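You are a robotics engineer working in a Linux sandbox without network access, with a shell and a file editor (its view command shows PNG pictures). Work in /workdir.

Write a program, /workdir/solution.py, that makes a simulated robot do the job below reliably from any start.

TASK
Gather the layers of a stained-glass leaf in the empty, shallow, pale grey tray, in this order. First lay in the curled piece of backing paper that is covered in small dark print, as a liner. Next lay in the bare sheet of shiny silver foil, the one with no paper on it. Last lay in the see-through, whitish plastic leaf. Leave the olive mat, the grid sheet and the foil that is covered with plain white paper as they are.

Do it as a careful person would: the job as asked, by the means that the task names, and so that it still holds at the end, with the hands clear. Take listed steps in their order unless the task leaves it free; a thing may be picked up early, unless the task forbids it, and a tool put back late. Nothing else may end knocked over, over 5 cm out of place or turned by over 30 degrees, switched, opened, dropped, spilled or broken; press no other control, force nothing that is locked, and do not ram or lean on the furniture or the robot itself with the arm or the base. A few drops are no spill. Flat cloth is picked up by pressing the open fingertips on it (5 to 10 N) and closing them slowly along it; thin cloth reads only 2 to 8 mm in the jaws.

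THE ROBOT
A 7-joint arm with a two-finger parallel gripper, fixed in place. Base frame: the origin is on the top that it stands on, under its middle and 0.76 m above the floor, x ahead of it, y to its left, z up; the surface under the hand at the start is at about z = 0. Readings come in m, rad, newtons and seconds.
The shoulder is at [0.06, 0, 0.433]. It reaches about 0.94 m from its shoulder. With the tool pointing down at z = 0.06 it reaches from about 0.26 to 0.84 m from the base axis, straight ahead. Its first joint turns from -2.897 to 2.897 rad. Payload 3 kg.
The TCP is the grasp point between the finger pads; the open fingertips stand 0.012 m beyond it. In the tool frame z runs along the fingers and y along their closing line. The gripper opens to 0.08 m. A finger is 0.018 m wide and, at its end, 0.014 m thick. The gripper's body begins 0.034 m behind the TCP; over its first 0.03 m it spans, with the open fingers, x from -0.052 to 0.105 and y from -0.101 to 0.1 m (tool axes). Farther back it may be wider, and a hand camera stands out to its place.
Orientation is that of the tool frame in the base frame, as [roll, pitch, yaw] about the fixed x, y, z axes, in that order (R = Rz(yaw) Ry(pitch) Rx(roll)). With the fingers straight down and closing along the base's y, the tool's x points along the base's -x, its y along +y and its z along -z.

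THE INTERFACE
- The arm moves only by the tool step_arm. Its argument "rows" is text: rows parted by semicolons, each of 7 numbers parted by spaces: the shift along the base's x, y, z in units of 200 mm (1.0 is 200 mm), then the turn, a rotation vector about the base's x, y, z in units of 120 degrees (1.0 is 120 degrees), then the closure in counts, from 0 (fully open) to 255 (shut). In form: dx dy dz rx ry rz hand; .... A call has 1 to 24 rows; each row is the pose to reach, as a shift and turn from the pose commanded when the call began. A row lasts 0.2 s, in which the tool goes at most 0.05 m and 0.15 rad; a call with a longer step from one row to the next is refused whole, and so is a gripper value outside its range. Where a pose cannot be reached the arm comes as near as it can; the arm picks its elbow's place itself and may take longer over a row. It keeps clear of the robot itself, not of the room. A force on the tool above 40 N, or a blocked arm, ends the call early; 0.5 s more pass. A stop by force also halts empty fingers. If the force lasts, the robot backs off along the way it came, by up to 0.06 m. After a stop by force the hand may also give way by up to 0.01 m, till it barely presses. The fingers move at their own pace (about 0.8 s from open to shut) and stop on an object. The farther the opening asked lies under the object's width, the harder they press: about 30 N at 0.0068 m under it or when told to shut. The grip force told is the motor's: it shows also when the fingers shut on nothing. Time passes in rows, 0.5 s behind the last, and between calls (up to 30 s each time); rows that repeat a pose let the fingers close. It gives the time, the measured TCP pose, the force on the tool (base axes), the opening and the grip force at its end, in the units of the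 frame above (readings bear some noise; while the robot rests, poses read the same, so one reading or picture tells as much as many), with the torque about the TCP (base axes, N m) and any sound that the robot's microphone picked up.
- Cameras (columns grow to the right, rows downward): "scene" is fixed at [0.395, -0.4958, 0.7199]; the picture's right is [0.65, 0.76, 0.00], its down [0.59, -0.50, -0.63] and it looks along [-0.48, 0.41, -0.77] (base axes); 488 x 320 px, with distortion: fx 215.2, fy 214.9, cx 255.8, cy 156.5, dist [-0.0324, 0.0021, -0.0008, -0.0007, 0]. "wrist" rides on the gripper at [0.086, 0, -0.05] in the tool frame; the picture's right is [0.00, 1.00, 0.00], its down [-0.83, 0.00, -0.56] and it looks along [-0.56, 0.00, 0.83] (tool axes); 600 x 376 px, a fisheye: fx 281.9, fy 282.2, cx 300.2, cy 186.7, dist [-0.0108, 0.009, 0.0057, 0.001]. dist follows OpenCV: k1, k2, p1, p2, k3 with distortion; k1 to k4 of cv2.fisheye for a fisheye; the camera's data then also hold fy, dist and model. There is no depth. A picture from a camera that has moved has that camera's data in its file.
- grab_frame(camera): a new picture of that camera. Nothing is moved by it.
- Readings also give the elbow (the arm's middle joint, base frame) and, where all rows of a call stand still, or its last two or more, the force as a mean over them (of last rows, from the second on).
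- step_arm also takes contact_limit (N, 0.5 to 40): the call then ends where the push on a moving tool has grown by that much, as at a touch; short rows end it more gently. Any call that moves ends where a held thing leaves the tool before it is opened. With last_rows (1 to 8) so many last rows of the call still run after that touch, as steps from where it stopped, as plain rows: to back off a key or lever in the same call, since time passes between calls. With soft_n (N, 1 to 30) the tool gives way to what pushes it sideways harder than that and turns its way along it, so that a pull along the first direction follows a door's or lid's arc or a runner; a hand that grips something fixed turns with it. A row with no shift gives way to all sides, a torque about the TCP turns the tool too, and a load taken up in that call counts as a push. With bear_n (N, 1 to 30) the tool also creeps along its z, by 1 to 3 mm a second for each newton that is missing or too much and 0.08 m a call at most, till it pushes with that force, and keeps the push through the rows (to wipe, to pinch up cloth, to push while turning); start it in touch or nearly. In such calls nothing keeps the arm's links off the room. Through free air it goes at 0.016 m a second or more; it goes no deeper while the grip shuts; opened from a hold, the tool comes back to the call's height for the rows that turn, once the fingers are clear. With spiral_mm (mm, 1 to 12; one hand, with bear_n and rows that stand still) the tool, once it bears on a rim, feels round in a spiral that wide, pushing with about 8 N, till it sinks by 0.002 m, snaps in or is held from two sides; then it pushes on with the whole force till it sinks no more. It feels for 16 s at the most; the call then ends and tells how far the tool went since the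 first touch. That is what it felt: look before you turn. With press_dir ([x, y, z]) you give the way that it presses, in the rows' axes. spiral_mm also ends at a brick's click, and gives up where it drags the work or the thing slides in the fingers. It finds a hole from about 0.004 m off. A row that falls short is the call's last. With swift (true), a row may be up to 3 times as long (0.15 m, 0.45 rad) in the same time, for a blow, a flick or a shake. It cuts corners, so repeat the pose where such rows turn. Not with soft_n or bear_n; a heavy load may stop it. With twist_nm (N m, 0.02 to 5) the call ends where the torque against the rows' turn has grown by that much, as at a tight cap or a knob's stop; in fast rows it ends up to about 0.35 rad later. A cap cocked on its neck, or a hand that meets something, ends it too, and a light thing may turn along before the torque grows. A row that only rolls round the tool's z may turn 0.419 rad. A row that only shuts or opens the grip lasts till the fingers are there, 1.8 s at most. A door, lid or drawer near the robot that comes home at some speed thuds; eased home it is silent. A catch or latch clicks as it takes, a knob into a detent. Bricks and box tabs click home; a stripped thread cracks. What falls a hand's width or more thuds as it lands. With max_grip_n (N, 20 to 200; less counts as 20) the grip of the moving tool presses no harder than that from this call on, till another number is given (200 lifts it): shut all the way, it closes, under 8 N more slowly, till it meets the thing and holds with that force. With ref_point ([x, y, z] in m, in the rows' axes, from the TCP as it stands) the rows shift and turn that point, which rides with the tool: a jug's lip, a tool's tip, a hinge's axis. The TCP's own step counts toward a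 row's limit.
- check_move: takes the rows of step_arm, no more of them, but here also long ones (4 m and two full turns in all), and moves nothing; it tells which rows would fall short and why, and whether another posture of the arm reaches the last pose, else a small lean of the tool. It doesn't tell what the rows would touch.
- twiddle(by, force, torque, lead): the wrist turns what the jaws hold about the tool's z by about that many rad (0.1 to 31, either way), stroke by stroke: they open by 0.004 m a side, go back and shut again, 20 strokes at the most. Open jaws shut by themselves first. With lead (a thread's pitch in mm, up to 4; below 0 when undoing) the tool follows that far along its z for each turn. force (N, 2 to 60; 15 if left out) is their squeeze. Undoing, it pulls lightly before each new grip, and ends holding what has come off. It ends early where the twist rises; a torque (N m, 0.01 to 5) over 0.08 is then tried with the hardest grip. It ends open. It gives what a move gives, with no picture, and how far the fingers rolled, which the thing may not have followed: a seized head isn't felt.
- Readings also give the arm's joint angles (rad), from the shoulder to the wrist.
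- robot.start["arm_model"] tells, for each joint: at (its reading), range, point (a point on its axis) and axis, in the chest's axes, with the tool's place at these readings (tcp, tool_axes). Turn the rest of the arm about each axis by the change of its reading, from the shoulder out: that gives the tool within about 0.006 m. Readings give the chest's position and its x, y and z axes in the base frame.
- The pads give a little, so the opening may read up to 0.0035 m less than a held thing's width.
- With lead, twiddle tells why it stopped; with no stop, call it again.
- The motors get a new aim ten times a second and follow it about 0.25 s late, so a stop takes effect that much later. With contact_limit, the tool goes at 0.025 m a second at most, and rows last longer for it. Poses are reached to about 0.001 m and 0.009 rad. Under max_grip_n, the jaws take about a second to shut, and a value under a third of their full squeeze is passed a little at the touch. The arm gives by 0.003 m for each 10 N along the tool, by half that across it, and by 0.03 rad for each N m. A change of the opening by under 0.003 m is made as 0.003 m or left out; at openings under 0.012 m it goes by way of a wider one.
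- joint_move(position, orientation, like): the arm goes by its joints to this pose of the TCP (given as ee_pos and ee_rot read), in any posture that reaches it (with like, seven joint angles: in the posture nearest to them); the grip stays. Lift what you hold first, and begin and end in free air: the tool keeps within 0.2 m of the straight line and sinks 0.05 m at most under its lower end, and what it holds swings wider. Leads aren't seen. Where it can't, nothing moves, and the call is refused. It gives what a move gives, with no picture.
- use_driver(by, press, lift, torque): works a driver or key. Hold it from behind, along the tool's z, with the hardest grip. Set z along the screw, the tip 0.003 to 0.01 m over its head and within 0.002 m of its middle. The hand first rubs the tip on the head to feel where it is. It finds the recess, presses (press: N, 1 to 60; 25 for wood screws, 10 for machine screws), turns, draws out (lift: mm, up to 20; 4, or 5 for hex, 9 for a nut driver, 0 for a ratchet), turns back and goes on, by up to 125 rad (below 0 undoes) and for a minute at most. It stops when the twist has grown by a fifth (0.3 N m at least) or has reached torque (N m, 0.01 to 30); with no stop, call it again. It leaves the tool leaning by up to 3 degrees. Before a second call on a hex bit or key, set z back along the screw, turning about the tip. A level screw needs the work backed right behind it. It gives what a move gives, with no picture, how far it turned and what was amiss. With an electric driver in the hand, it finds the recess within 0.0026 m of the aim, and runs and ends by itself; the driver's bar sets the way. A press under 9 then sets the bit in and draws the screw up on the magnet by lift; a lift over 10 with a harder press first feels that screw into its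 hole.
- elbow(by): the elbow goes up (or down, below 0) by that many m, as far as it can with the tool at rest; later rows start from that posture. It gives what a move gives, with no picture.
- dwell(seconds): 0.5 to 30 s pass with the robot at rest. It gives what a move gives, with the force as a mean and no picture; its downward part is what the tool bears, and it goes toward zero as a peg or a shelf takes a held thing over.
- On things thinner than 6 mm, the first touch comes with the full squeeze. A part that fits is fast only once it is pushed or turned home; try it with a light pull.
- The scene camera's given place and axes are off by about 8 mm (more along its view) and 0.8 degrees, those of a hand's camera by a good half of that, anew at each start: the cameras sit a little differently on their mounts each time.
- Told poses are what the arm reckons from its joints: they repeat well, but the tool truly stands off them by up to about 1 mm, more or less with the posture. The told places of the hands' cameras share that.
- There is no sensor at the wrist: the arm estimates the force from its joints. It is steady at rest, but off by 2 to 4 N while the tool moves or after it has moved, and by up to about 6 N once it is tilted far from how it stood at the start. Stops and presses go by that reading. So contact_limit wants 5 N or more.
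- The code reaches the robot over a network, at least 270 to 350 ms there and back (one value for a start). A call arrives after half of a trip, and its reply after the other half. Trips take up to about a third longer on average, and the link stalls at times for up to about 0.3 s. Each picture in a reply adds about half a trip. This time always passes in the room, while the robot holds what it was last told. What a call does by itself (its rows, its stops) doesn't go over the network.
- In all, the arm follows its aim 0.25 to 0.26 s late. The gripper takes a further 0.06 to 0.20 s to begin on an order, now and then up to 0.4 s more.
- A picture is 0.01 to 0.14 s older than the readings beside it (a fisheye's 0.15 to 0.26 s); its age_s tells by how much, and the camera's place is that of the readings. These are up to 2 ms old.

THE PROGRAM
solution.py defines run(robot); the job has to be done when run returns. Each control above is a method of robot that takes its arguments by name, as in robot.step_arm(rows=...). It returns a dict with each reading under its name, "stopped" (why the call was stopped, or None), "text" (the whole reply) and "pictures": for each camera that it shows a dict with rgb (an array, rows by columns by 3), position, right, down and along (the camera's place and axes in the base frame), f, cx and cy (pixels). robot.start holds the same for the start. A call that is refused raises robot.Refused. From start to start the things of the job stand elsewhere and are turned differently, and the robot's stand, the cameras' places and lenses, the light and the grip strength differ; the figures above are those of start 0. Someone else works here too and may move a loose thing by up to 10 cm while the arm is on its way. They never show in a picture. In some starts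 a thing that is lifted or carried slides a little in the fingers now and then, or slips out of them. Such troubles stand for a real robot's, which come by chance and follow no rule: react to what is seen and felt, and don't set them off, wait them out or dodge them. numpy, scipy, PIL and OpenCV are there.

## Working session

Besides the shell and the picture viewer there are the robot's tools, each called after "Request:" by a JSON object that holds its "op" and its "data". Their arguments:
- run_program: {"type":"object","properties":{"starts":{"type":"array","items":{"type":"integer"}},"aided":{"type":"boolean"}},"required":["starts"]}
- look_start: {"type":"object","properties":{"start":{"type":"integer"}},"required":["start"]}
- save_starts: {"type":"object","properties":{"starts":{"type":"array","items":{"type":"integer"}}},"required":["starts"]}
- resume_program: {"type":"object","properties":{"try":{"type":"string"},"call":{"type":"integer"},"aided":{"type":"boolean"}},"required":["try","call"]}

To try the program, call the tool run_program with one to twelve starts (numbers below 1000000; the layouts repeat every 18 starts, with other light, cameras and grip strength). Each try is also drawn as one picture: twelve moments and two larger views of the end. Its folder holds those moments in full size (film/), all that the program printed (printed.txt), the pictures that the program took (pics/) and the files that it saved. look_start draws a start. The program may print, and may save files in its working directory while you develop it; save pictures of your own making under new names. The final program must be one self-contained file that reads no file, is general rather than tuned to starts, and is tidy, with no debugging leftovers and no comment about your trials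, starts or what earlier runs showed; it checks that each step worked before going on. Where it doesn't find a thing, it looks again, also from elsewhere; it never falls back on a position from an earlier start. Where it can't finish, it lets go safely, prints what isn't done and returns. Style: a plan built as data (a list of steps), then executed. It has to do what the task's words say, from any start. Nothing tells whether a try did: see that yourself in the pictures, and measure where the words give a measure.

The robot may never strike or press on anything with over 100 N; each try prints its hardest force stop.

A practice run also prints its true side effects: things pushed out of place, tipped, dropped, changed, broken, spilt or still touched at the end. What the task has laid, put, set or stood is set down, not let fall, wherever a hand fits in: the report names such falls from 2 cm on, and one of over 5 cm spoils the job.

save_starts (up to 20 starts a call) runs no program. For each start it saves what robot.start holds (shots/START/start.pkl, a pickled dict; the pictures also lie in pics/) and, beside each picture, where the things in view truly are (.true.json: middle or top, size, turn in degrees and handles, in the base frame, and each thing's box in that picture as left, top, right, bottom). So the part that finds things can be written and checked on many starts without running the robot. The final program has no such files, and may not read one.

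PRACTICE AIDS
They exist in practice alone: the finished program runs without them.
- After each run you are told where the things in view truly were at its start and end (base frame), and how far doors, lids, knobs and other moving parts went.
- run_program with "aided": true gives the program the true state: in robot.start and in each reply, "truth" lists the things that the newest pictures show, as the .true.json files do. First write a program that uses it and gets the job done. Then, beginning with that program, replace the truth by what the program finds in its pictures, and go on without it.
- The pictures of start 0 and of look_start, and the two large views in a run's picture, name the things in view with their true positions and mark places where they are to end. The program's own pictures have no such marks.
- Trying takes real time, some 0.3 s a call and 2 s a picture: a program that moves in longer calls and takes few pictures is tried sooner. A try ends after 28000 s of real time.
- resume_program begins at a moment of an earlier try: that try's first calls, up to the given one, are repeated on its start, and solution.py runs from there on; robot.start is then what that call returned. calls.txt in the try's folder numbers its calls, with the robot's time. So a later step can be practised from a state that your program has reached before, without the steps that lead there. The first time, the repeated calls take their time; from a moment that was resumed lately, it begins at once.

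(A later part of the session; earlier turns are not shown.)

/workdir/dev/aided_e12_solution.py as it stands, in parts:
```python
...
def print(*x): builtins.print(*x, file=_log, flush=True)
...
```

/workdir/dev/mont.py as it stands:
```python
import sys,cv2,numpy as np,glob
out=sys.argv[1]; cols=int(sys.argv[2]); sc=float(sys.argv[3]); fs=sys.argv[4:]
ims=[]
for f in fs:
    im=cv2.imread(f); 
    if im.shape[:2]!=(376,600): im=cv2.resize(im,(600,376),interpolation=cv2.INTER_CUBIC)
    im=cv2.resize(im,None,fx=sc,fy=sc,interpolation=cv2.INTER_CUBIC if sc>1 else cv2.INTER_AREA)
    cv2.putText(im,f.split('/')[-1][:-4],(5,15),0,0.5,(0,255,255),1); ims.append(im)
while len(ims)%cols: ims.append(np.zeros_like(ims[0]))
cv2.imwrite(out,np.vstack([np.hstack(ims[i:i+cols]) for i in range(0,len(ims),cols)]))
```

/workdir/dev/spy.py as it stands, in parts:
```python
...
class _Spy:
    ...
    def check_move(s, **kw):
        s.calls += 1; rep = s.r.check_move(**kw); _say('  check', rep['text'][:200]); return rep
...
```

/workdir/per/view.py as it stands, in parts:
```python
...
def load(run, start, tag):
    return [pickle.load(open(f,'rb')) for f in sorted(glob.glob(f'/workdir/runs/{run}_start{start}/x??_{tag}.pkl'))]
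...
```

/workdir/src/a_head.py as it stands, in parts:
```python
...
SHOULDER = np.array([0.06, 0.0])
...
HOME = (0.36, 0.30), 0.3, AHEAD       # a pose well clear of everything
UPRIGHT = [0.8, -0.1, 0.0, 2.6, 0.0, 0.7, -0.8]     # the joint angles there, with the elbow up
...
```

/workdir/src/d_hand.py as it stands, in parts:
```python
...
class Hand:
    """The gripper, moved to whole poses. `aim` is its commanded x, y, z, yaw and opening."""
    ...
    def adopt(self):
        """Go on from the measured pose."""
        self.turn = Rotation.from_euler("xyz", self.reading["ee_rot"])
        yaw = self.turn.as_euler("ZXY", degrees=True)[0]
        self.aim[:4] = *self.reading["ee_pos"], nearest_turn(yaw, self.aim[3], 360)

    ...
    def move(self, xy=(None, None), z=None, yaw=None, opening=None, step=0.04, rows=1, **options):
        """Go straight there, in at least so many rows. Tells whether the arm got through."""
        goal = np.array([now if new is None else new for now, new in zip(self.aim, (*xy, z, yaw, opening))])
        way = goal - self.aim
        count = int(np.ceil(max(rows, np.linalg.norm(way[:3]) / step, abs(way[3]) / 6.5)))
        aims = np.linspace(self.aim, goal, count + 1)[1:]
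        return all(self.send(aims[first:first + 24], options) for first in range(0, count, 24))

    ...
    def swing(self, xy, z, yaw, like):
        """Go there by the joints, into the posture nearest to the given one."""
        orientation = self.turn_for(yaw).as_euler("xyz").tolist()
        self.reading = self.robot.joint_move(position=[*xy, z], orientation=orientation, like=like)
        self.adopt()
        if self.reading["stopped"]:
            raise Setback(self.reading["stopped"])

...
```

```bash
cd /workdir; cat dev/b.sh dev/spy.py dev/probe4.py; ls dev; ls runs | tail -20; ls runs/033_start228 | head -40; cat runs/033_start228/calls.txt | head -20
```

```text
#!/bin/bash
cd /workdir; cat src/*.py "$@" > solution.py; python -m py_compile solution.py && python -m pyflakes solution.py 2>/dev/null; wc -l solution.py


# ================= development wrapper (never part of the final file)
import pickle as _pk, sys as _sys
_log = open('log.txt', 'w'); _q = open('q.txt', 'w')
_first = {}
def _say(*x): print(*x, file=_log, flush=True)
class _Spy:
    def __init__(s, r): s.r, s.start, s.Refused, s.truth, s.n, s.last, s.tag, s.calls = r, r.start, r.Refused, {}, 0, r.start, '', 0; s.note(r.start)
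    def note(s, rep):
        for t in rep.get('truth') or []:
            s.truth[t['name']] = t
            if t['name'] in ('pen pot', 'bead jar', 'lid', 'glue bottle', 'alcohol spray bottle', 'bone folder', 'marker tray'):
                f = _first.setdefault(t['name'], [np.array(t['centre']), 0])
                d = np.linalg.norm(t['centre']-f[0])
                if abs(d-f[1]) > 0.0015: f[1] = d; _say('  MOVED', t['name'], round(d*1e3), 'call', s.calls, s.tag)
    def st(s, key):
        ts = [t for n, t in s.truth.items() if key in n]
        if not ts: return ''
        t = ts[0]
        if key == 'marker tray': return f"tray{[round(v*1e3) for v in t['centre'][:2]]} {t['yaw']}"
        return f"{key[:5]} c{[round(v*1e3) for v in t['centre']]} top{round(t.get('top_z',0)*1e3)} o{t.get('lies_open')} ".replace(', ', ',')+str([[round(v*1e3) for v in c] for c in t.get('own_corners', [])]).replace(' ', '')
    def key(s): return 'printed' if 'paper' in s.tag else 'flat foil' if 'foil' in s.tag else 'acetate' if 'leaf' in s.tag else 'marker tray'
    def check_move(s, **kw):
        s.calls += 1; rep = s.r.check_move(**kw); _say('  check', rep['text'][:200]); return rep
    def joint_move(s, **kw):
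        s.calls += 1; r = s.last = s.r.joint_move(**kw); s.note(r); _say('  joint_move', r['stopped'], r['ee_pos'], r['joint angles']); return r
    def step_arm(s, **kw):
        s.calls += 1; r = s.last = s.r.step_arm(**kw); s.note(r)
        print(s.calls, s.tag, [round(v*1e3) for v in r['ee_pos']], round(Rotation.from_euler('xyz', r['ee_rot']).as_euler('ZXY', degrees=True)[0]), np.round(r['joint angles'],2).tolist(), np.round(r['elbow'],2).tolist(), file=_q, flush=True)
        R = Rotation.from_euler('xyz', r['ee_rot']); y = R.as_euler('ZXY', degrees=True)
        if r['ee_pos'][2] < 0.08 or r['stopped'] or 'out of reach' in r['text']:
            _say(f"  #{s.calls} t{r['clock']:.0f} p{[round(v*1e3,1) for v in r['ee_pos']]} y{y[0]:.0f} r{y[1]:+.1f} F{r['wrist_force']} w{r['gripper_width']*1e3:.1f} g{r['gripper_force']}".replace(', ', ','), *[k for k in kw if k != 'rows'], 'SHORT' if 'out of reach' in r['text'] else '', ('STOP '+r['stopped'][:110]) if r['stopped'] else '', s.st(s.key()) if r['ee_pos'][2] < 0.08 else '')
        return r
    def grab_frame(s, **kw):
        s.calls += 1; rep = s.r.grab_frame(**kw); s.note(rep); s.n += 1
        pic = rep['pictures'][kw['camera']]; name = f"x{s.n:02d}_{s.tag}"
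        cv2.imwrite(name+'.png', pic['rgb'][..., ::-1])
        _pk.dump({'pic': pic, 'truth': rep.get('truth'), 'ee_pos': s.last['ee_pos'], 'ee_rot': s.last['ee_rot'], 'mount': s.bench.mount.copy()}, open(name+'.pkl', 'wb'))
        _say(f"  #{s.calls} pic {name} p{[round(v*1e3) for v in s.last['ee_pos']]} w{s.last['gripper_width']*1e3:.1f}")
        return rep
def _watch(name, spy, key):
    f = globals()[name]
    def g(*a):
        p = f(*a); _say(f"    {name} {np.round(p.centre*1e3).astype(int).tolist()} a{p.angle:.0f} r{p.rating:.2f} |", spy.st(key)); return p
    globals()[name] = g; return g
_run, _build = run, build_plan
def variant(robot, n): return int(round(abs(robot.start['ee_pos'][0])*1e4+abs(robot.start['ee_pos'][1])*1e4+robot.start['pictures']['wrist']['f']*1e3)) % n
def tweak(robot, spy): pass
def run(robot):
    global build_plan
    spy = _Spy(robot)
    Paper.find = staticmethod(_watch('find_paper', spy, 'printed')); Foil.find = staticmethod(_watch('find_foil', spy, 'flat foil'))
    for n, k in (('find_leaf', 'acetate'), ('find_tray', 'marker tray'), ('find_foil_in_tray', 'flat foil'), ('find_leaf_in_tray', 'acetate')): _watch(n, spy, k)
    def build(bench):
        spy.bench = bench; out = []
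        for st in _build(bench):
            class A:
                def __init__(s, st): s.st = st
                def __eq__(s, o): return s.st.action == o
                def __call__(s):
                    w = s.st.words; spy.tag = w.split()[0]+'_'+next((k for k in ('paper', 'foil', 'leaf') if k in w), 'tray'); _say('==', w)
                    try: s.st.action()
                    except Exception as e: _say('!! SETBACK', repr(e)[:200]); raise
            out.append(Step(st.words, st.owner, A(st)))
        return out
    build_plan = build
    tweak(robot, spy)
    _run(spy)
    _say('END', *[spy.st(k) for k in ('marker tray', 'printed', 'flat foil', 'acetate')])
def run(robot):
    h=Hand(robot); s=robot.start
    print(s['ee_pos'], s['joint angles'], s['elbow'])
    print(robot.check_move(rows=h.rows([[*HOME[0],HOME[1],HOME[2],0.08]]))['text'] if not isinstance(robot.check_move(rows=h.rows([[*HOME[0],HOME[1],HOME[2],0.08]])),str) else robot.check_move(rows=h.rows([[*HOME[0],HOME[1],HOME[2],0.08]])))
    def sw(*a):
        try:
            h.swing(*a); r=h.reading; print('ok',a, r['clock'], r['joint angles']); return True
        except robot.Refused as e: print('refused',a,str(e)[:400])
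    if sw(*HOME,UPRIGHT): return
    r=h.reading=robot.elbow(by=0.4); print('elbow', r['stopped'], r['clock'], r['ee_pos'], r['joint angles'], r['elbow'])
    sw(*HOME,UPRIGHT)
aided_e12_solution.py
b.sh
common.py
e1.py
e10.py
e11.py
e12.py
e2.py
e3.py
e4.py
e5.py
e6.py
e7.py
e8.py
e9.py
geo.py
lib.py
mk.sh
mont.py
probe1.py
probe2.py
probe3.py
probe4.py
spy.py
tw1.py
tw2.py
tw3.py
tw4.py
tw5.py
028_start200
028_start213
028_start228
028_start233
028_start235
028_start237
029_start233
030_start233
031_start200
031_start233
031_start235
032_start233
033_start202
033_start212
033_start214
033_start215
033_start228
033_start237
034_start228
035_start228
calls.txt
film
film.png
log.txt
pics
printed.txt
q.txt
solution.py
1 0.9 s step_arm
2 3.1 s step_arm
3 4.4 s step_arm
4 5.5 s step_arm
5 6.5 s step_arm
6 7.5 s step_arm
7 8.9 s step_arm
8 9.9 s step_arm
9 11.0 s step_arm
10 12.0 s step_arm
11 13.3 s step_arm
12 14.3 s step_arm
13 15.4 s step_arm
14 16.4 s step_arm
15 17.8 s step_arm
16 18.8 s step_arm
17 19.8 s step_arm
18 20.8 s step_arm
19 22.2 s step_arm
20 23.3 s step_arm
```

```bash
cd /workdir; dev/b.sh; python - <<'E'
import pickle,glob,numpy as np
rows=[]
for f in glob.glob('shots/*/start.pkl'):
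    s=pickle.load(open(f,'rb')); n=int(f.split('/')[1])
    rows.append((n,np.round(s['ee_pos'],3).tolist(),np.round(s['ee_rot'],2).tolist(),np.round(s['joint angles'],2).tolist(),np.round(s['elbow'],2).tolist()))
for r in sorted(rows,key=lambda r:r[3][2]): print(r[0],r[0]%18,*r[1:])
print(s['arm_model']); print([k for k in s])
E
cat runs/033_start228/printed.txt; head -12 runs/033_start228/q.txt; cat runs/034_start228/printed.txt runs/035_start228/printed.txt
```

```text
958 solution.py
210 12 [-0.105, 0.52, 0.214] [-3.14, 0.0, -3.14] [2.33, 0.38, -0.44, 2.23, 0.29, 0.58, 1.68] [-0.04, 0.16, 0.7]
223 7 [-0.028, 0.544, 0.259] [3.14, 0.0, 3.14] [2.15, 0.28, -0.42, 2.21, 0.18, 0.68, 1.6] [-0.0, 0.15, 0.72]
1 1 [-0.095, 0.497, 0.268] [-3.14, -0.0, 3.14] [2.26, 0.18, -0.38, 2.32, 0.11, 0.65, 1.79] [-0.0, 0.12, 0.73]
207 9 [0.025, 0.477, 0.238] [-3.14, 0.0, 3.14] [2.02, 0.15, -0.37, 2.47, 0.11, 0.53, 1.57] [0.03, 0.12, 0.73]
0 0 [-0.1, 0.52, 0.249] [3.14, 0.0, 3.14] [2.24, 0.28, -0.37, 2.24, 0.17, 0.64, 1.75] [-0.02, 0.15, 0.72]
5 5 [0.025, 0.551, 0.244] [-3.14, 0.0, 3.14] [2.0, 0.31, -0.36, 2.22, 0.18, 0.64, 1.51] [0.02, 0.17, 0.71]
239 5 [-0.116, 0.471, 0.218] [-3.14, 0.0, -3.14] [2.3, 0.26, -0.35, 2.39, 0.17, 0.52, 1.8] [-0.02, 0.14, 0.72]
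215 17 [-0.152, 0.508, 0.215] [3.14, 0.0, 3.14] [2.29, 0.37, -0.32, 2.22, 0.21, 0.58, 1.82] [-0.04, 0.16, 0.7]
230 14 [-0.157, 0.492, 0.252] [-3.14, 0.0, 3.14] [2.29, 0.26, -0.3, 2.26, 0.13, 0.64, 1.9] [-0.02, 0.13, 0.72]
234 0 [-0.153, 0.495, 0.238] [3.14, 0.0, -3.14] [2.28, 0.29, -0.3, 2.26, 0.15, 0.61, 1.87] [-0.03, 0.14, 0.71]
12 12 [-0.188, 0.495, 0.236] [-3.14, 0.0, 3.14] [2.34, 0.33, -0.3, 2.21, 0.16, 0.62, 1.92] [-0.04, 0.14, 0.71]
214 16 [-0.166, 0.511, 0.269] [3.14, 0.0, -3.14] [2.29, 0.27, -0.3, 2.18, 0.12, 0.7, 1.9] [-0.03, 0.14, 0.72]
201 3 [-0.186, 0.472, 0.283] [-3.14, 0.0, -3.14] [2.25, 0.17, -0.2, 2.27, 0.05, 0.7, 2.01] [-0.01, 0.11, 0.73]
217 1 [0.116, 0.428, 0.217] [-3.14, 0.0, -3.14] [1.48, 0.09, -0.04, 2.63, 0.01, 0.42, 1.44] [0.07, 0.11, 0.74]
232 16 [0.095, 0.441, 0.205] [3.14, 0.0, 3.14] [1.54, 0.15, -0.04, 2.59, 0.02, 0.4, 1.48] [0.07, 0.13, 0.73]
213 15 [0.312, 0.355, 0.204] [3.14, 0.0, -3.14] [0.97, 0.14, -0.02, 2.62, 0.01, 0.39, 0.95] [0.13, 0.1, 0.73]
227 11 [0.162, 0.527, 0.199] [3.14, 0.0, -3.14] [1.39, 0.36, -0.01, 2.27, 0.01, 0.51, 1.37] [0.09, 0.18, 0.7]
17 17 [0.318, 0.308, 0.204] [-3.14, 0.0, -3.14] [0.88, 0.07, -0.01, 2.72, 0.0, 0.35, 0.87] [0.13, 0.08, 0.74]
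15 15 [-0.012, 0.45, 0.263] [3.14, 0.0, -3.14] [1.74, 0.02, -0.01, 2.54, 0.0, 0.57, 1.72] [0.05, 0.09, 0.75]
233 17 [0.504, 0.244, 0.264] [-3.14, 0.0, 3.14] [0.5, 0.14, 0.0, 2.37, -0.0, 0.62, 0.5] [0.17, 0.06, 0.73]
8 8 [0.112, 0.533, 0.287] [3.14, 0.0, -3.14] [1.47, 0.17, 0.0, 2.26, 0.0, 0.71, 1.47] [0.07, 0.13, 0.73]
225 9 [0.495, 0.2, 0.274] [-3.14, 0.0, -3.14] [0.43, 0.05, 0.0, 2.46, 0.0, 0.62, 0.43] [0.15, 0.04, 0.74]
202 4 [0.267, 0.418, 0.28] [-3.14, 0.0, -3.14] [1.11, 0.01, 0.0, 2.5, -0.0, 0.63, 1.11] [0.1, 0.08, 0.75]
9 9 [0.399, 0.276, 0.226] [-3.14, 0.0, 3.14] [0.68, 0.08, -0.0, 2.61, 0.0, 0.46, 0.68] [0.14, 0.07, 0.74]
13 13 [0.372, 0.366, 0.245] [3.14, 0.0, 3.14] [0.86, 0.13, 0.0, 2.47, -0.0, 0.55, 0.87] [0.14, 0.09, 0.74]
220 4 [0.101, 0.526, 0.281] [3.14, 0.0, 3.14] [1.49, 0.16, -0.0, 2.3, 0.0, 0.69, 1.49] [0.07, 0.13, 0.73]
218 2 [0.128, 0.459, 0.261] [-3.14, 0.0, -3.14] [1.42, 0.05, 0.0, 2.52, 0.0, 0.58, 1.42] [0.07, 0.1, 0.75]
208 10 [0.493, 0.266, 0.26] [-3.14, 0.0, 3.14] [0.55, 0.16, 0.0, 2.37, -0.0, 0.62, 0.55] [0.17, 0.07, 0.73]
7 7 [0.386, 0.293, 0.217] [-3.14, 0.0, -3.14] [0.73, 0.1, 0.0, 2.6, 0.0, 0.43, 0.73] [0.15, 0.08, 0.74]
10 10 [0.568, 0.359, 0.216] [-3.14, 0.0, -3.14] [0.61, 0.51, 0.0, 1.94, -0.0, 0.68, 0.62] [0.25, 0.13, 0.67]
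216 0 [0.101, 0.416, 0.236] [3.14, 0.0, -3.14] [1.47, 0.0, 0.0, 2.67, 0.0, 0.47, 1.47] [0.07, 0.08, 0.75]
224 8 [0.332, 0.354, 0.218] [-3.14, 0.0, -3.14] [0.91, 0.12, 0.0, 2.58, -0.0, 0.44, 0.92] [0.13, 0.09, 0.74]
3 3 [0.159, 0.531, 0.221] [-3.14, 0.0, -3.14] [1.38, 0.31, 0.01, 2.26, -0.0, 0.57, 1.39] [0.09, 0.17, 0.71]
11 11 [0.08, 0.5, 0.307] [3.14, 0.0, 3.14] [1.52, 0.04, 0.01, 2.37, 0.0, 0.73, 1.53] [0.06, 0.1, 0.74]
200 2 [0.377, 0.252, 0.214] [3.14, 0.0, -3.14] [0.66, 0.04, 0.01, 2.71, -0.0, 0.39, 0.67] [0.14, 0.06, 0.75]
209 11 [0.342, 0.344, 0.269] [3.14, 0.0, -3.14] [0.87, -0.02, 0.01, 2.58, 0.0, 0.58, 0.88] [0.11, 0.06, 0.75]
16 16 [0.485, 0.268, 0.269] [-3.14, 0.0, -3.14] [0.56, 0.12, 0.01, 2.39, -0.0, 0.63, 0.56] [0.16, 0.06, 0.74]
4 4 [0.335, 0.351, 0.27] [-3.14, 0.0, -3.14] [0.89, -0.02, 0.01, 2.57, 0.0, 0.59, 0.91] [0.11, 0.06, 0.75]
219 3 [0.242, 0.433, 0.233] [-3.14, 0.0, -3.14] [1.16, 0.13, 0.02, 2.5, -0.0, 0.51, 1.18] [0.11, 0.11, 0.74]
212 14 [0.147, 0.423, 0.199] [-3.14, 0.0, -3.14] [1.35, 0.15, 0.02, 2.62, -0.01, 0.37, 1.37] [0.09, 0.13, 0.73]
204 6 [0.228, 0.51, 0.212] [-3.14, -0.0, -3.14] [1.23, 0.33, 0.02, 2.27, -0.01, 0.55, 1.26] [0.12, 0.17, 0.7]
203 5 [0.26, 0.43, 0.281] [-3.14, 0.0, 3.14] [1.12, 0.03, 0.02, 2.48, 0.0, 0.64, 1.14] [0.1, 0.08, 0.75]
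226 10 [0.047, 0.474, 0.292] [3.14, 0.0, 3.14] [1.58, 0.0, 0.02, 2.47, 0.0, 0.67, 1.6] [0.06, 0.08, 0.75]
211 13 [0.306, 0.395, 0.232] [-3.14, 0.0, -3.14] [0.98, 0.12, 0.03, 2.52, -0.01, 0.5, 1.02] [0.12, 0.1, 0.74]
238 4 [0.475, 0.241, 0.235] [3.14, 0.0, 3.14] [0.5, 0.15, 0.03, 2.47, -0.01, 0.52, 0.53] [0.17, 0.06, 0.73]
6 6 [0.31, 0.319, 0.278] [-3.14, -0.0, -3.14] [0.87, -0.15, 0.04, 2.7, 0.01, 0.59, 0.9] [0.08, 0.03, 0.76]
14 14 [0.342, 0.364, 0.296] [-3.14, 0.0, -3.14] [0.88, -0.04, 0.04, 2.51, 0.0, 0.67, 0.91] [0.1, 0.05, 0.75]
205 7 [0.339, 0.348, 0.282] [3.14, 0.0, 3.14] [0.86, -0.05, 0.04, 2.57, 0.0, 0.62, 0.89] [0.1, 0.05, 0.75]
236 2 [0.125, 0.395, 0.287] [-3.14, 0.0, -3.14] [1.37, -0.19, 0.04, 2.71, 0.01, 0.62, 1.4] [0.06, 0.02, 0.76]
222 6 [0.262, 0.352, 0.296] [-3.14, 0.0, -3.14] [1.02, -0.19, 0.04, 2.68, 0.01, 0.65, 1.04] [0.07, 0.02, 0.76]
206 8 [0.361, 0.273, 0.241] [-3.14, 0.0, 3.14] [0.69, -0.04, 0.04, 2.71, 0.0, 0.47, 0.73] [0.11, 0.05, 0.75]
2 2 [0.137, 0.392, 0.266] [-3.14, 0.0, 3.14] [1.32, -0.13, 0.05, 2.72, 0.01, 0.56, 1.37] [0.07, 0.04, 0.76]
221 5 [0.321, 0.404, 0.217] [3.14, 0.0, -3.14] [0.93, 0.2, 0.06, 2.47, -0.03, 0.48, 1.02] [0.14, 0.12, 0.73]
231 15 [-0.064, 0.406, 0.292] [3.14, -0.0, 3.14] [1.07, -0.19, 0.82, 2.63, 0.24, 0.66, 1.69] [0.0, 0.02, 0.75]
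229 13 [-0.05, 0.408, 0.303] [-3.14, -0.0, -3.14] [0.97, -0.25, 0.89, 2.62, 0.31, 0.7, 1.61] [-0.01, 0.01, 0.75]
228 12 [-0.095, 0.322, 0.275] [-3.14, 0.0, 3.14] [0.84, -0.84, 1.32, 2.76, 1.04, 0.98, 1.29] [-0.15, -0.11, 0.66]
235 1 [-0.183, 0.429, 0.258] [3.14, 0.0, -3.14] [0.65, 0.93, 1.46, 2.33, -1.13, 1.08, -3.46] [0.22, 0.22, 0.62]
237 3 [-0.162, 0.364, 0.284] [-3.14, 0.0, 3.14] [0.44, 1.02, 1.67, 2.53, -1.16, 1.18, -3.37] [0.27, 0.19, 0.61]
{'at': [2.25427, 0.18291, -0.37769, 2.31937, 0.11222, 0.65537, 1.79228], 'range': [[-2.86234, 2.86234], [-1.72788, 1.72788], [-2.86234, 2.86234], [0.10472, 3.03687], [-2.86234, 2.86234], [-0.57596, 3.12414], [-3.64774, 2.07694]], 'point': [[0.06, 0.0, 0.0], [0.06, 0.0, 0.0], [0.0237, 0.0446, 0.3108], [-0.0003, 0.1223, 0.2968], [-0.0755, 0.4117, 0.0422], [-0.0755, 0.4117, 0.0422], [-0.095, 0.4975, -0.0648]], 'axis': [[0.0, 0.0, 1.0], [-0.7754, -0.6315, 0.0], [-0.1149, 0.1411, 0.9833], [-0.9498, -0.3057, -0.0671], [-0.1351, 0.5939, -0.7931], [-0.9754, -0.2205, 0.0011], [-0.0009, -0.0007, -1.0]], 'slides': [False, False, False, False, False, False, False], 'tcp': [-0.0951, 0.4974, -0.1648], 'tool_axes': [[-1.0, -0.0009, 0.0009], [-0.0009, 1.0, -0.0007], [-0.0009, -0.0007, -1.0]]}
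['stopped', 'text', 'clock', 'ee_pos', 'ee_rot', 'wrist_force', 'ft_torque', 'gripper_width', 'gripper_force', 'joint angles', 'elbow', 'chest position', 'chest axes', 'pictures', 'arm_model']
Could not look over the table: the place is out of reach
Could not look over the table: the place is out of reach
Could not look over the table: the place is out of reach
Could not look over the table: the place is out of reach
Could not look over the table: the place is out of reach
Could not look over the table: the place is out of reach
Not done: look over the table; find the tray; find the printed paper; bring the paper within reach; pick up the paper; carry the paper to the tray; lay the paper in; see the paper lie in the tray; find the bare foil; pick up the foil; carry the foil to the tray; lay the foil in; smooth the foil out; see the foil lie in the tray; find the plastic leaf; draw the leaf clear of the tray; pick up the leaf; carry the leaf to the tray; lay the leaf in; see the leaf lie in the tray
1 bring_tray [-95, 322, 275] 0 [0.84, -0.84, 1.32, 2.76, 1.04, 0.98, 1.29] [-0.15, -0.11, 0.66]
2 bring_tray [-19, 318, 279] 15 [0.62, -1.3, 1.35, 2.82, 1.28, 1.38, 0.68] [-0.23, -0.11, 0.54]
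4 look_tray [-19, 318, 270] 15 [0.61, -1.29, 1.38, 2.82, 1.3, 1.36, 0.68] [-0.23, -0.11, 0.54]
5 look_tray [-19, 319, 270] 15 [0.61, -1.29, 1.38, 2.82, 1.3, 1.36, 0.68] [-0.23, -0.11, 0.54]
6 bring_tray [-19, 319, 270] 15 [0.61, -1.29, 1.38, 2.82, 1.3, 1.36, 0.68] [-0.23, -0.11, 0.54]
7 bring_tray [-19, 319, 270] 15 [0.61, -1.29, 1.38, 2.82, 1.3, 1.36, 0.68] [-0.23, -0.11, 0.54]
9 look_tray [-19, 319, 270] 15 [0.61, -1.29, 1.38, 2.82, 1.3, 1.36, 0.68] [-0.23, -0.11, 0.54]
10 look_tray [-19, 319, 270] 15 [0.61, -1.29, 1.38, 2.82, 1.3, 1.36, 0.68] [-0.23, -0.11, 0.54]
11 bring_tray [-19, 318, 270] 15 [0.62, -1.29, 1.38, 2.82, 1.31, 1.36, 0.67] [-0.23, -0.11, 0.54]
12 bring_tray [-19, 318, 270] 15 [0.62, -1.29, 1.38, 2.82, 1.31, 1.36, 0.67] [-0.23, -0.11, 0.54]
14 look_tray [-19, 319, 270] 15 [0.61, -1.29, 1.38, 2.82, 1.3, 1.36, 0.68] [-0.23, -0.11, 0.54]
15 look_tray [-18, 319, 270] 15 [0.61, -1.29, 1.39, 2.82, 1.3, 1.36, 0.67] [-0.23, -0.11, 0.54]
[-0.0184, 0.3179, 0.2788] [0.618, -1.299, 1.354, 2.815, 1.278, 1.382, 0.681] [-0.2311, -0.108, 0.5351]
refused ((0.36, 0.3), 0.3, 90.0, [0.8, -0.1, 0.0, 2.6, 0.0, 0.7, -0.8]) it found no way there; nothing moved
refused ((0.2, 0.42), 0.27, 90, [0.8, -0.1, 0.0, 2.6, 0.0, 0.7, -0.8]) it found no way there; nothing moved
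refused (array([-0.0184,  0.3179]), 0.35, 90, [0.8, -0.1, 0.0, 2.6, 0.0, 0.7, -0.8]) it found no way there; nothing moved
elbow None 5.2 [-0.0189, 0.3184, 0.2791] [0.618, -1.297, 1.354, 2.813, 1.278, 1.381, 0.681] [-0.2309, -0.1079, 0.536]
elbow None 6.3 [-0.0189, 0.3184, 0.2791] [0.618, -1.297, 1.354, 2.813, 1.278, 1.381, 0.681] [-0.2309, -0.1079, 0.536]
False [0.618, -1.297, 1.354, 2.813, 1.278, 1.381, 0.681]
[-0.0949, 0.3219, 0.2749] [0.841, -0.836, 1.319, 2.761, 1.042, 0.983, 1.288] [-0.147, -0.111, 0.66]
would fall short: row 1 (row 1: the arm would meet the robot's body; short by 0.373 m and 1.274 rad; another posture of the arm reaches the last pose)
refused ((0.36, 0.3), 0.3, 90.0, [0.8, -0.1, 0.0, 2.6, 0.0, 0.7, -0.8]) it found no way there; nothing moved
elbow None 3.0 [-0.0949, 0.3219, 0.2749] [0.841, -0.836, 1.319, 2.761, 1.042, 0.983, 1.288] [-0.147, -0.111, 0.66]
refused ((0.36, 0.3), 0.3, 90.0, [0.8, -0.1, 0.0, 2.6, 0.0, 0.7, -0.8]) it found no way there; nothing moved
```

```bash
cd /workdir; cat > dev/probe5.py <<'E'
def run(robot):
    h=Hand(robot); s=robot.start
    print(s['ee_pos'], s['joint angles'], s['elbow'])
    xy=h.aim[:2].copy(); out=(xy-SHOULDER)/np.linalg.norm(xy-SHOULDER)
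    home=[*HOME[0],HOME[1],HOME[2],0.08]
    for r in (0.45,0.52,0.58,0.65):
        for z in (0.27,0.35,0.45):
          for yaw in (0,90):
            p=SHOULDER+out*r
            print(r,z,yaw,robot.check_move(rows=h.rows([[*p,z,yaw,0.08],[0.1,r,z,yaw,0.08],home]))['text'][:260])
    h.move(SHOULDER+out*0.56,0.32); r=h.reading; print('out', r['stopped'], r['ee_pos'], r['joint angles'], r['elbow'])
    r=h.reading=robot.elbow(by=0.4); print('elbow', r['stopped'], r['clock'], r['ee_pos'], r['joint angles'], r['elbow'])
    h.adopt()
    print(robot.check_move(rows=h.rows([home]))['text'][:260])
    try:
        h.swing(*HOME,UPRIGHT); r=h.reading; print('ok', r['clock'], r['joint angles'])
    except robot.Refused as e: print('refused',str(e)[:400])
E
dev/b.sh dev/probe5.py
```

```text
975 solution.py
```

Request:
{"op": "resume_program", "data": {"try": "033_start228", "call": 1}}

```text
start 228: the program ran to its end; ended at 13 s after 28 calls; force stops 0; side effects: none; picture: runs/036_start228/film.png
truly, at the start (base frame, m): printed backing paper middle [0.298, 0.165, 0.004], its own corners [[0.289, 0.118, 0.01], [0.357, 0.119, 0.001], [0.356, 0.213, 0.0], [0.287, 0.212, 0.01]], 77% lying open; marker tray middle [0.236, 0.533, 0.011], turned -91.0 degrees; flat foil piece middle [0.58, 0.1, 0.0], its own corners [[0.514, 0.045, 0.0], [0.653, 0.055, 0.0], [0.646, 0.155, 0.0], [0.507, 0.145, 0.0]], 100% lying open; uncolored acetate leaf middle [0.135, 0.402, 0.0], its own corners [[0.101, 0.393, 0.0], [0.145, 0.367, 0.0], [0.164, 0.41, 0.0], [0.127, 0.436, 0.0]], 100% lying open; eraser middle [-0.12, 0.285, 0.006], turned 15.0 degrees; pencil middle [-0.07, 0.4, 0.004], turned 80.0 degrees; embossing folder cover middle [-0.3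, 0.422, 0.049], turned to -0.0 degrees (shut 0.0, open 99.0); press bed middle [-0.3, 0.425, 0.04], slid to 0.0 (shut 0.0, open 0.23); cream card middle [-0.105, 0.14, 0.0], its own corners [[-0.05, 0.068, 0.0], [-0.055, 0.216, 0.0], [-0.16, 0.212, 0.0], [-0.155, 0.064, 0.0]], 100% lying open; glue bottle middle [-0.05, 0.6, 0.088], turned 0.0 degrees; brown kraft card middle [-0.235, 0.135, 0.0], its own corners [[-0.186, 0.058, 0.0], [-0.179, 0.206, 0.0], [-0.284, 0.212, 0.0], [-0.291, 0.064, 0.0]], 100% lying open; press crank middle [-0.415, 0.299, 0.103], turned to 0.0 degrees (shut 0.0, open 360.0); glue stick middle [-0.12, 0.61, 0.049], turned 0.0 degrees; pen pot middle [0.05, 0.585, 0.049], turned 0.0 degrees; tape dispenser middle [-0.27, 0.595, 0.036], turned 0.0 degrees; crinkled foil piece middle [0.186, 0.184, 0.002], its own corners [[0.131, 0.123, 0.0], [0.243, 0.15, 0.004], [0.239, 0.244, 0.004], [0.115, 0.216, 0.001]], 100% lying open
truly, at the end (base frame, m): printed backing paper middle [0.298, 0.165, 0.004], its own corners [[0.289, 0.118, 0.01], [0.357, 0.119, 0.001], [0.356, 0.213, 0.0], [0.287, 0.212, 0.01]], 77% lying open; marker tray middle [0.236, 0.533, 0.011], turned -91.0 degrees; flat foil piece middle [0.58, 0.1, 0.0], its own corners [[0.514, 0.045, 0.0], [0.653, 0.055, 0.0], [0.646, 0.155, 0.0], [0.507, 0.145, 0.0]], 100% lying open; uncolored acetate leaf middle [0.135, 0.402, 0.0], its own corners [[0.101, 0.393, 0.0], [0.145, 0.367, 0.0], [0.164, 0.41, 0.0], [0.127, 0.436, 0.0]], 100% lying open; glue stick middle [-0.12, 0.61, 0.049], turned 0.0 degrees; glue bottle middle [-0.05, 0.6, 0.088], turned 0.0 degrees; embossing folder cover middle [-0.3, 0.422, 0.049], turned to -0.0 degrees (shut 0.0, open 99.0); press bed middle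 [-0.3, 0.425, 0.04], slid to 0.0 (shut 0.0, open 0.23); tape dispenser middle [-0.27, 0.595, 0.036], turned 0.0 degrees; press roller middle [-0.415, 0.425, 0.071], turned to 0.0 degrees (shut 0.0, open 360.0); pencil middle [-0.07, 0.4, 0.004], turned 80.0 degrees; masking tape middle [-0.265, 0.58, 0.663], turned 3.0 degrees; pen pot middle [0.05, 0.585, 0.049], turned 0.0 degrees; press crank middle [-0.415, 0.299, 0.103], turned to 0.0 degrees (shut 0.0, open 360.0); embossing press middle [-0.415, 0.425, 0.059], turned 0.0 degrees; eraser middle [-0.12, 0.285, 0.006], turned 15.0 degrees
truly, parts that move: embossing folder cover turns from 0 (shut) to 99 (open) degrees: -0 at the start, -0 to -0 on the way, -0 at the end; press bed slides from 0 (shut) to 230 (open) mm: 0 at the start, 0 to 0 on the way, 0 at the end; press crank turns from 0 (shut) to 360 (open) degrees: 0 at the start, 0 to 0 on the way, 0 at the end; press roller turns from 0 (shut) to 360 (open) degrees: 0 at the start, 0 to 0 on the way, 0 at the end
the robot's body; short by 0.19 m and 0.0 rad; another posture of the arm reaches the last pose)
0.58 0.27 0 would fall short: row 2, 3 (row 2: the arm would meet the robot's body; short by 0.147 m and 0.0 rad; another posture of the arm reaches the last pose)
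0.58 0.27 90 would fall short: row 2, 3 (row 2: the arm would meet the robot's body; short by 0.145 m and 0.0 rad; another posture of the arm reaches the last pose)
0.58 0.35 0 would fall short: row 2, 3 (row 2: the arm would meet the robot's body; short by 0.161 m and 0.0 rad; another posture of the arm reaches the last pose)
0.58 0.35 90 would fall short: row 2, 3 (row 2: the arm would meet the robot's body; short by 0.172 m and 0.0 rad; another posture of the arm reaches the last pose)
0.58 0.45 0 would fall short: row 2, 3 (row 2: the arm would meet the robot's body; short by 0.193 m and 0.0 rad; another posture of the arm reaches the last pose)
0.58 0.45 90 would fall short: row 2, 3 (row 2: the arm would meet the robot's body; short by 0.195 m and 0.0 rad; another posture of the arm reaches the last pose)
0.65 0.27 0 would fall short: row 2, 3 (row 2: the arm would meet the robot's body; short by 0.281 m and 0.0 rad; another posture of the arm reaches the last pose)
0.65 0.27 90 would fall short: row 2, 3 (row 2: the arm would meet the robot's body; short by 0.281 m and 0.0 rad; another posture of the arm reaches the last pose)
0.65 0.35 0 would fall short: row 2, 3 (row 2: the arm would meet the robot's body; short by 0.315 m and 0.0 rad; another posture of the arm reaches the last pose)
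0.65 0.35 90 would fall short: row 2, 3 (row 2: the arm would meet the robot's body; short by 0.315 m and 0.0 rad; another posture of the arm reaches the last pose)
0.65 0.45 0 would fall short: row 1, 2, 3 (row 1: the arm would meet the robot's body; short by 0.025 m and 0.0 rad; another posture of the arm reaches the last pose)
0.65 0.45 90 would fall short: row 1, 2, 3 (row 1: the arm would meet the robot's body; short by 0.021 m and 0.087 rad; another posture of the arm reaches the last pose)
out None [-0.1827, 0.5046, 0.3193] [0.176, -1.045, 1.599, 2.059, 1.103, 1.312, 1.328] [-0.225, 0.0331, 0.5902]
elbow None 12.1 [-0.1825, 0.5049, 0.3201] [0.178, -0.99, 1.62, 2.068, 1.065, 1.269, 1.346] [-0.217, 0.034, 0.603]
would fall short: row 1 (row 1: the arm would meet the robot's body; short by 0.434 m and 1.169 rad; another posture of the arm reaches the last pose)
refused it found no way there; nothing moved
```

```bash
cd /workdir; cat runs/036_start228/printed.txt | cut -c1-200 | head -16; ls runs/036_start228/film; python dev/mont.py /tmp/m.png 2 1.6 shots/228/pics/000_scene.png shots/229/pics/000_scene.png shots/231/pics/000_scene.png shots/0/pics/000_scene.png
```

```text
[-0.0949, 0.3219, 0.2749] [0.841, -0.836, 1.319, 2.761, 1.042, 0.983, 1.288] [-0.147, -0.111, 0.66]
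0.45 0.27 0 would fall short: row 2, 3 (row 2: the arm would meet the robot's body; short by 0.168 m and 0.0 rad; another posture of the arm reaches the last pose)
0.45 0.27 90 would fall short: row 2, 3 (row 2: the arm would meet the robot's body; short by 0.168 m and 0.0 rad; another posture of the arm reaches the last pose)
0.45 0.35 0 would fall short: row 2, 3 (row 2: the arm would meet the robot's body; short by 0.168 m and 0.0 rad; another posture of the arm reaches the last pose)
0.45 0.35 90 would fall short: row 2, 3 (row 2: the arm would meet the robot's body; short by 0.178 m and 0.0 rad; another posture of the arm reaches the last pose)
0.45 0.45 0 would fall short: row 2, 3 (row 2: the arm would meet the robot's body; short by 0.178 m and 0.0 rad; another posture of the arm reaches the last pose)
0.45 0.45 90 would fall short: row 2, 3 (row 2: the arm would meet the robot's body; short by 0.19 m and 0.0 rad; another posture of the arm reaches the last pose)
0.52 0.27 0 would fall short: row 2, 3 (row 2: the arm would meet the robot's body; short by 0.068 m and 0.0 rad; another posture of the arm reaches the last pose)
0.52 0.27 90 would fall short: row 2, 3 (row 2: the arm would meet the robot's body; short by 0.068 m and 0.0 rad; another posture of the arm reaches the last pose)
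0.52 0.35 0 would fall short: row 2, 3 (row 2: the arm would meet the robot's body; short by 0.079 m and 0.0 rad; another posture of the arm reaches the last pose)
0.52 0.35 90 would fall short: row 2, 3 (row 2: the arm would meet the robot's body; short by 0.079 m and 0.0 rad; another posture of the arm reaches the last pose)
0.52 0.45 0 would fall short: row 2, 3 (row 2: the arm would meet the robot's body; short by 0.096 m and 0.0 rad; another posture of the arm reaches the last pose)
0.52 0.45 90 would fall short: row 2, 3 (row 2: the arm would meet the robot's body; short by 0.19 m and 0.0 rad; another posture of the arm reaches the last pose)
0.58 0.27 0 would fall short: row 2, 3 (row 2: the arm would meet the robot's body; short by 0.147 m and 0.0 rad; another posture of the arm reaches the last pose)
0.58 0.27 90 would fall short: row 2, 3 (row 2: the arm would meet the robot's body; short by 0.145 m and 0.0 rad; another posture of the arm reaches the last pose)
0.58 0.35 0 would fall short: row 2, 3 (row 2: the arm would meet the robot's body; short by 0.161 m and 0.0 rad; another posture of the arm reaches the last pose)
00_0s.png
01_0s.png
02_5s.png
03_5s.png
04_5s.png
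05_5s.png
06_11s.png
07_11s.png
08_11s.png
09_11s.png
10_13s.png
11_13s.png
```

View /tmp/m.png

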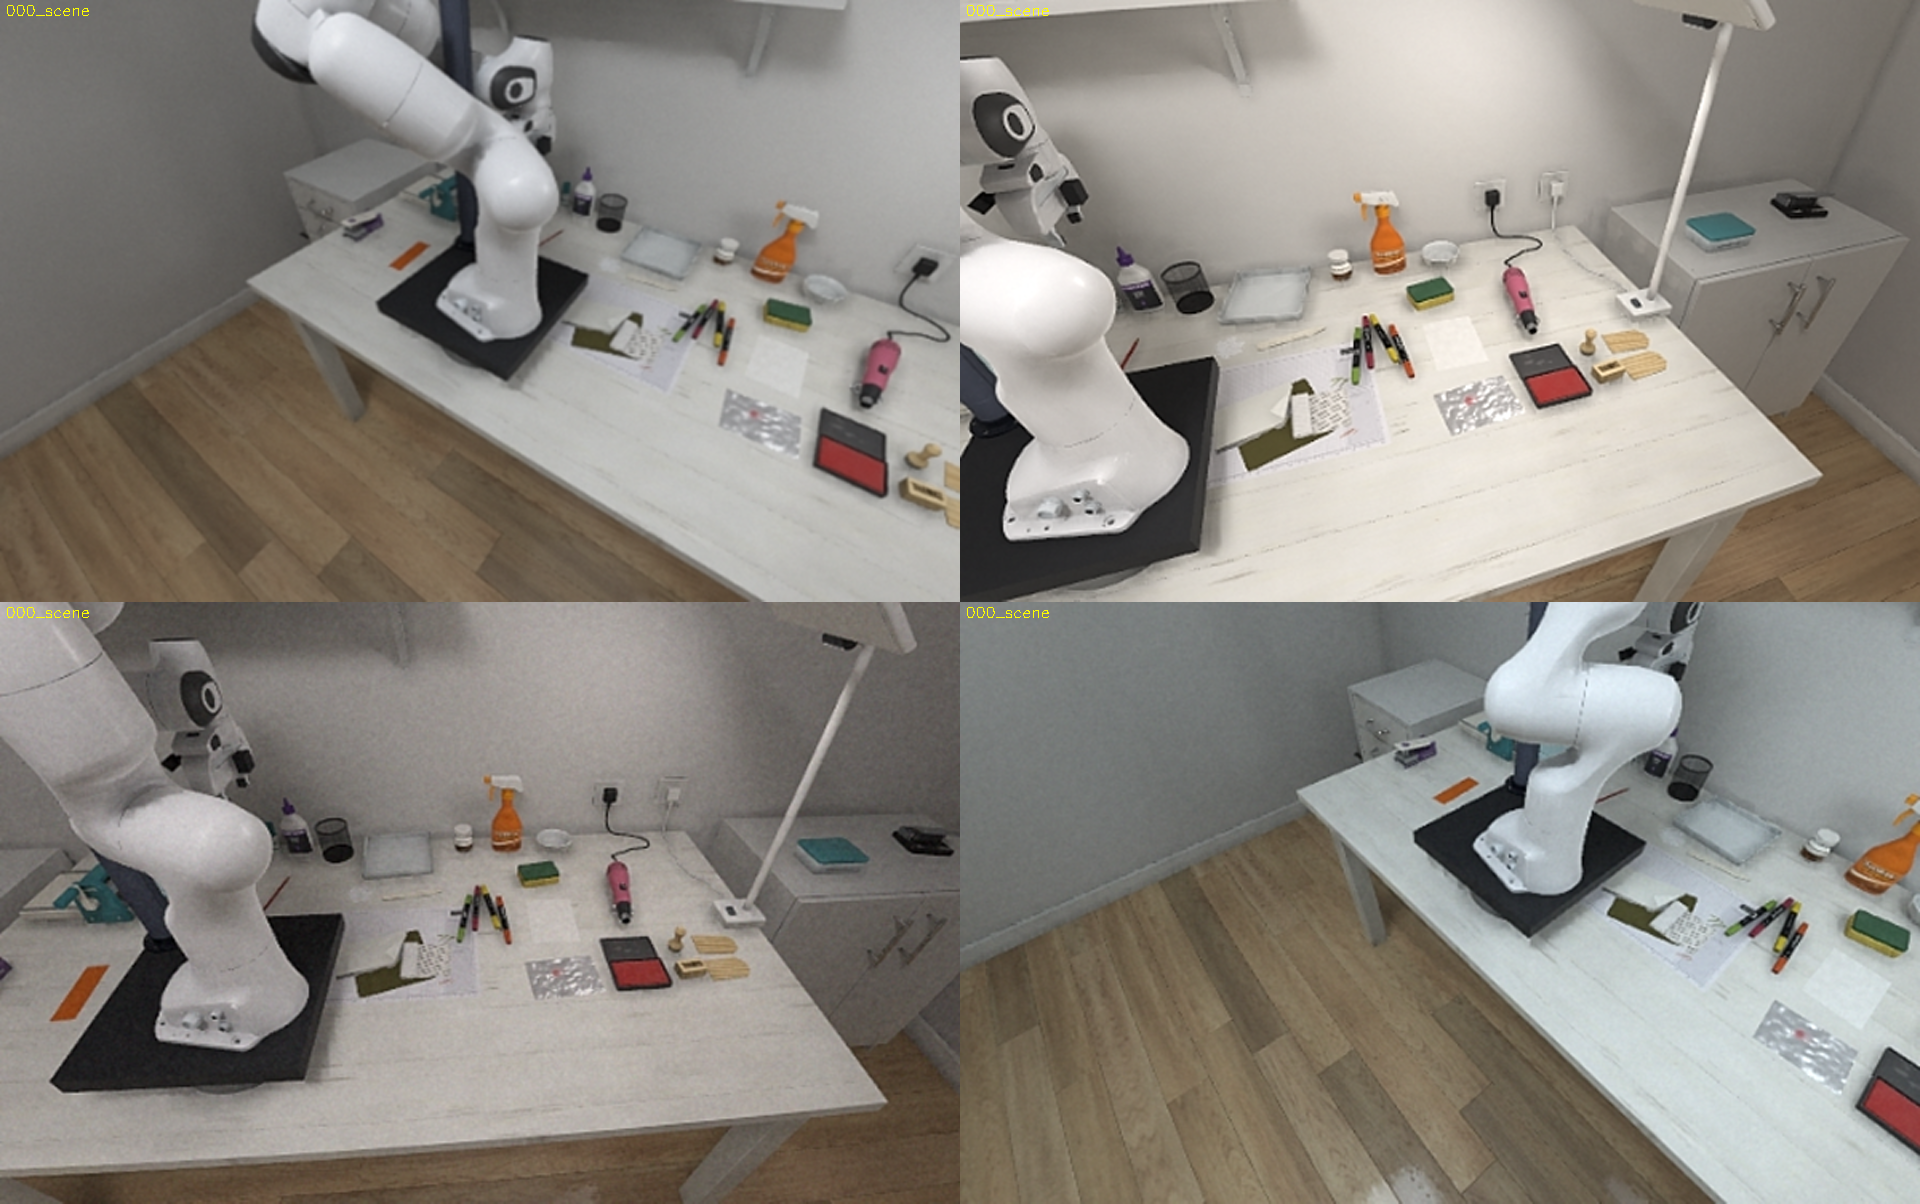

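View /workdir/runs/036_start228/film.png

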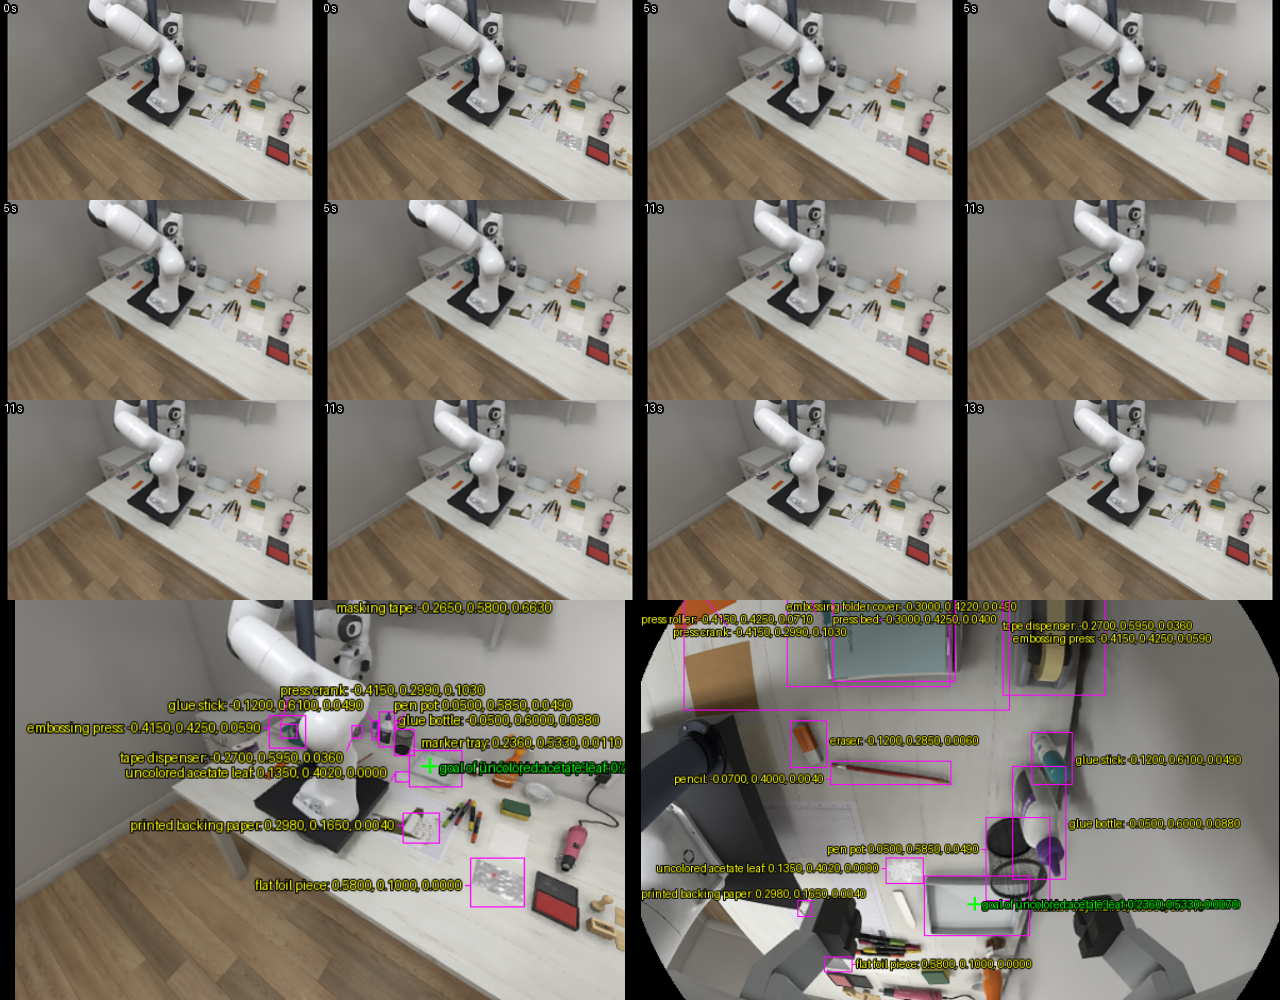

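```bash
cd /workdir; cat > dev/fk.py <<'E'
import pickle,numpy as np
from scipy.spatial.transform import Rotation as Ro
S=pickle.load(open('/workdir/shots/200/start.pkl','rb')); M=S['arm_model']; CH=np.array(S['chest position'])
def fk(q):
    R=np.eye(3); t=np.zeros(3); pts=[]
    for i in range(7):
        p=np.array(M['point'][i]); a=np.array(M['axis'][i]); pts.append(R@p+t+CH)
        r=Ro.from_rotvec(a/np.linalg.norm(a)*(q[i]-M['at'][i])).as_matrix()
        t=R@(p-r@p)+t; R=R@r
    T=np.array(M['tool_axes']).T
    return R@np.array(M['tcp'])+t+CH, R@T, np.array(pts)
E
python - <<'E'
import sys; sys.path.insert(0,'dev')
from fk import *
import cv2
for n in (228,229,231,235,0):
    s=pickle.load(open(f'shots/{n}/start.pkl','rb')); p,R,pts=fk(s['joint angles'])
    print(n,np.round(p,3),s['ee_pos'],np.round(Ro.from_matrix(R).as_euler('xyz'),2),np.round(pts[3:],2).tolist(), s['pictures']['scene']['rgb'].shape)
def ray(n,u,v):
    c=pickle.load(open(f'shots/{n}/start.pkl','rb'))['pictures']['scene']; k=c['rgb'].shape[1]/960
    K=np.array([[c['f'],0,c['cx']],[0,c['fy'],c['cy']],[0,0,1]]); x,y=cv2.undistortPoints(np.array([[[u*k,v*k]]]),K,np.array(c['dist']))[0,0]
    d=x*np.array(c['right'])+y*np.array(c['down'])+np.array(c['along']); return np.array(c['position']),d/np.linalg.norm(d)
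rs=[ray(228,463,243),ray(229,990-960,425),ray(231,158,945-602),ray(0,1517-960,785-602)]
A=sum(np.eye(3)-np.outer(d,d) for o,d in rs); b=sum((np.eye(3)-np.outer(d,d))@o for o,d in rs); P=np.linalg.solve(A,b); print(P,[round(np.linalg.norm(np.cross(P-o,d)),3) for o,d in rs],[np.round(o,2) for o,d in rs])
E
```

```text
228 [-0.095  0.323  0.275] [-0.0949, 0.3219, 0.2749] [ 3.14 -0.    3.14] [[-0.15, -0.11, 0.66], [-0.12, 0.24, 0.48], [-0.12, 0.24, 0.48], [-0.09, 0.32, 0.38]] (320, 488, 3)
229 [-0.05   0.408  0.303] [-0.0497, 0.4078, 0.3029] [-3.14 -0.    3.14] [[-0.01, 0.01, 0.75], [-0.05, 0.32, 0.51], [-0.05, 0.32, 0.51], [-0.05, 0.41, 0.4]] (320, 488, 3)
231 [-0.064  0.406  0.293] [-0.0637, 0.4057, 0.2925] [ 3.14 -0.   -3.14] [[0.0, 0.02, 0.75], [-0.05, 0.32, 0.5], [-0.05, 0.32, 0.5], [-0.06, 0.41, 0.39]] (320, 488, 3)
235 [-0.183  0.429  0.258] [-0.1831, 0.429, 0.2581] [ 3.14  0.   -3.14] [[0.22, 0.22, 0.62], [-0.1, 0.4, 0.46], [-0.1, 0.4, 0.46], [-0.18, 0.43, 0.36]] (320, 488, 3)
0 [-0.101  0.521  0.25 ] [-0.1004, 0.5205, 0.2492] [ 3.14 -0.    3.14] [[-0.02, 0.15, 0.71], [-0.08, 0.43, 0.46], [-0.08, 0.43, 0.46], [-0.1, 0.52, 0.35]] (320, 488, 3)
[ 0.39851175 -0.49339178  0.72096418] [np.float64(0.002), np.float64(0.004), np.float64(0.003), np.float64(0.004)] [array([ 0.4 , -0.49,  0.72]), array([ 0.4 , -0.49,  0.72]), array([ 0.4 , -0.49,  0.72]), array([ 0.4 , -0.5 ,  0.72])]
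```

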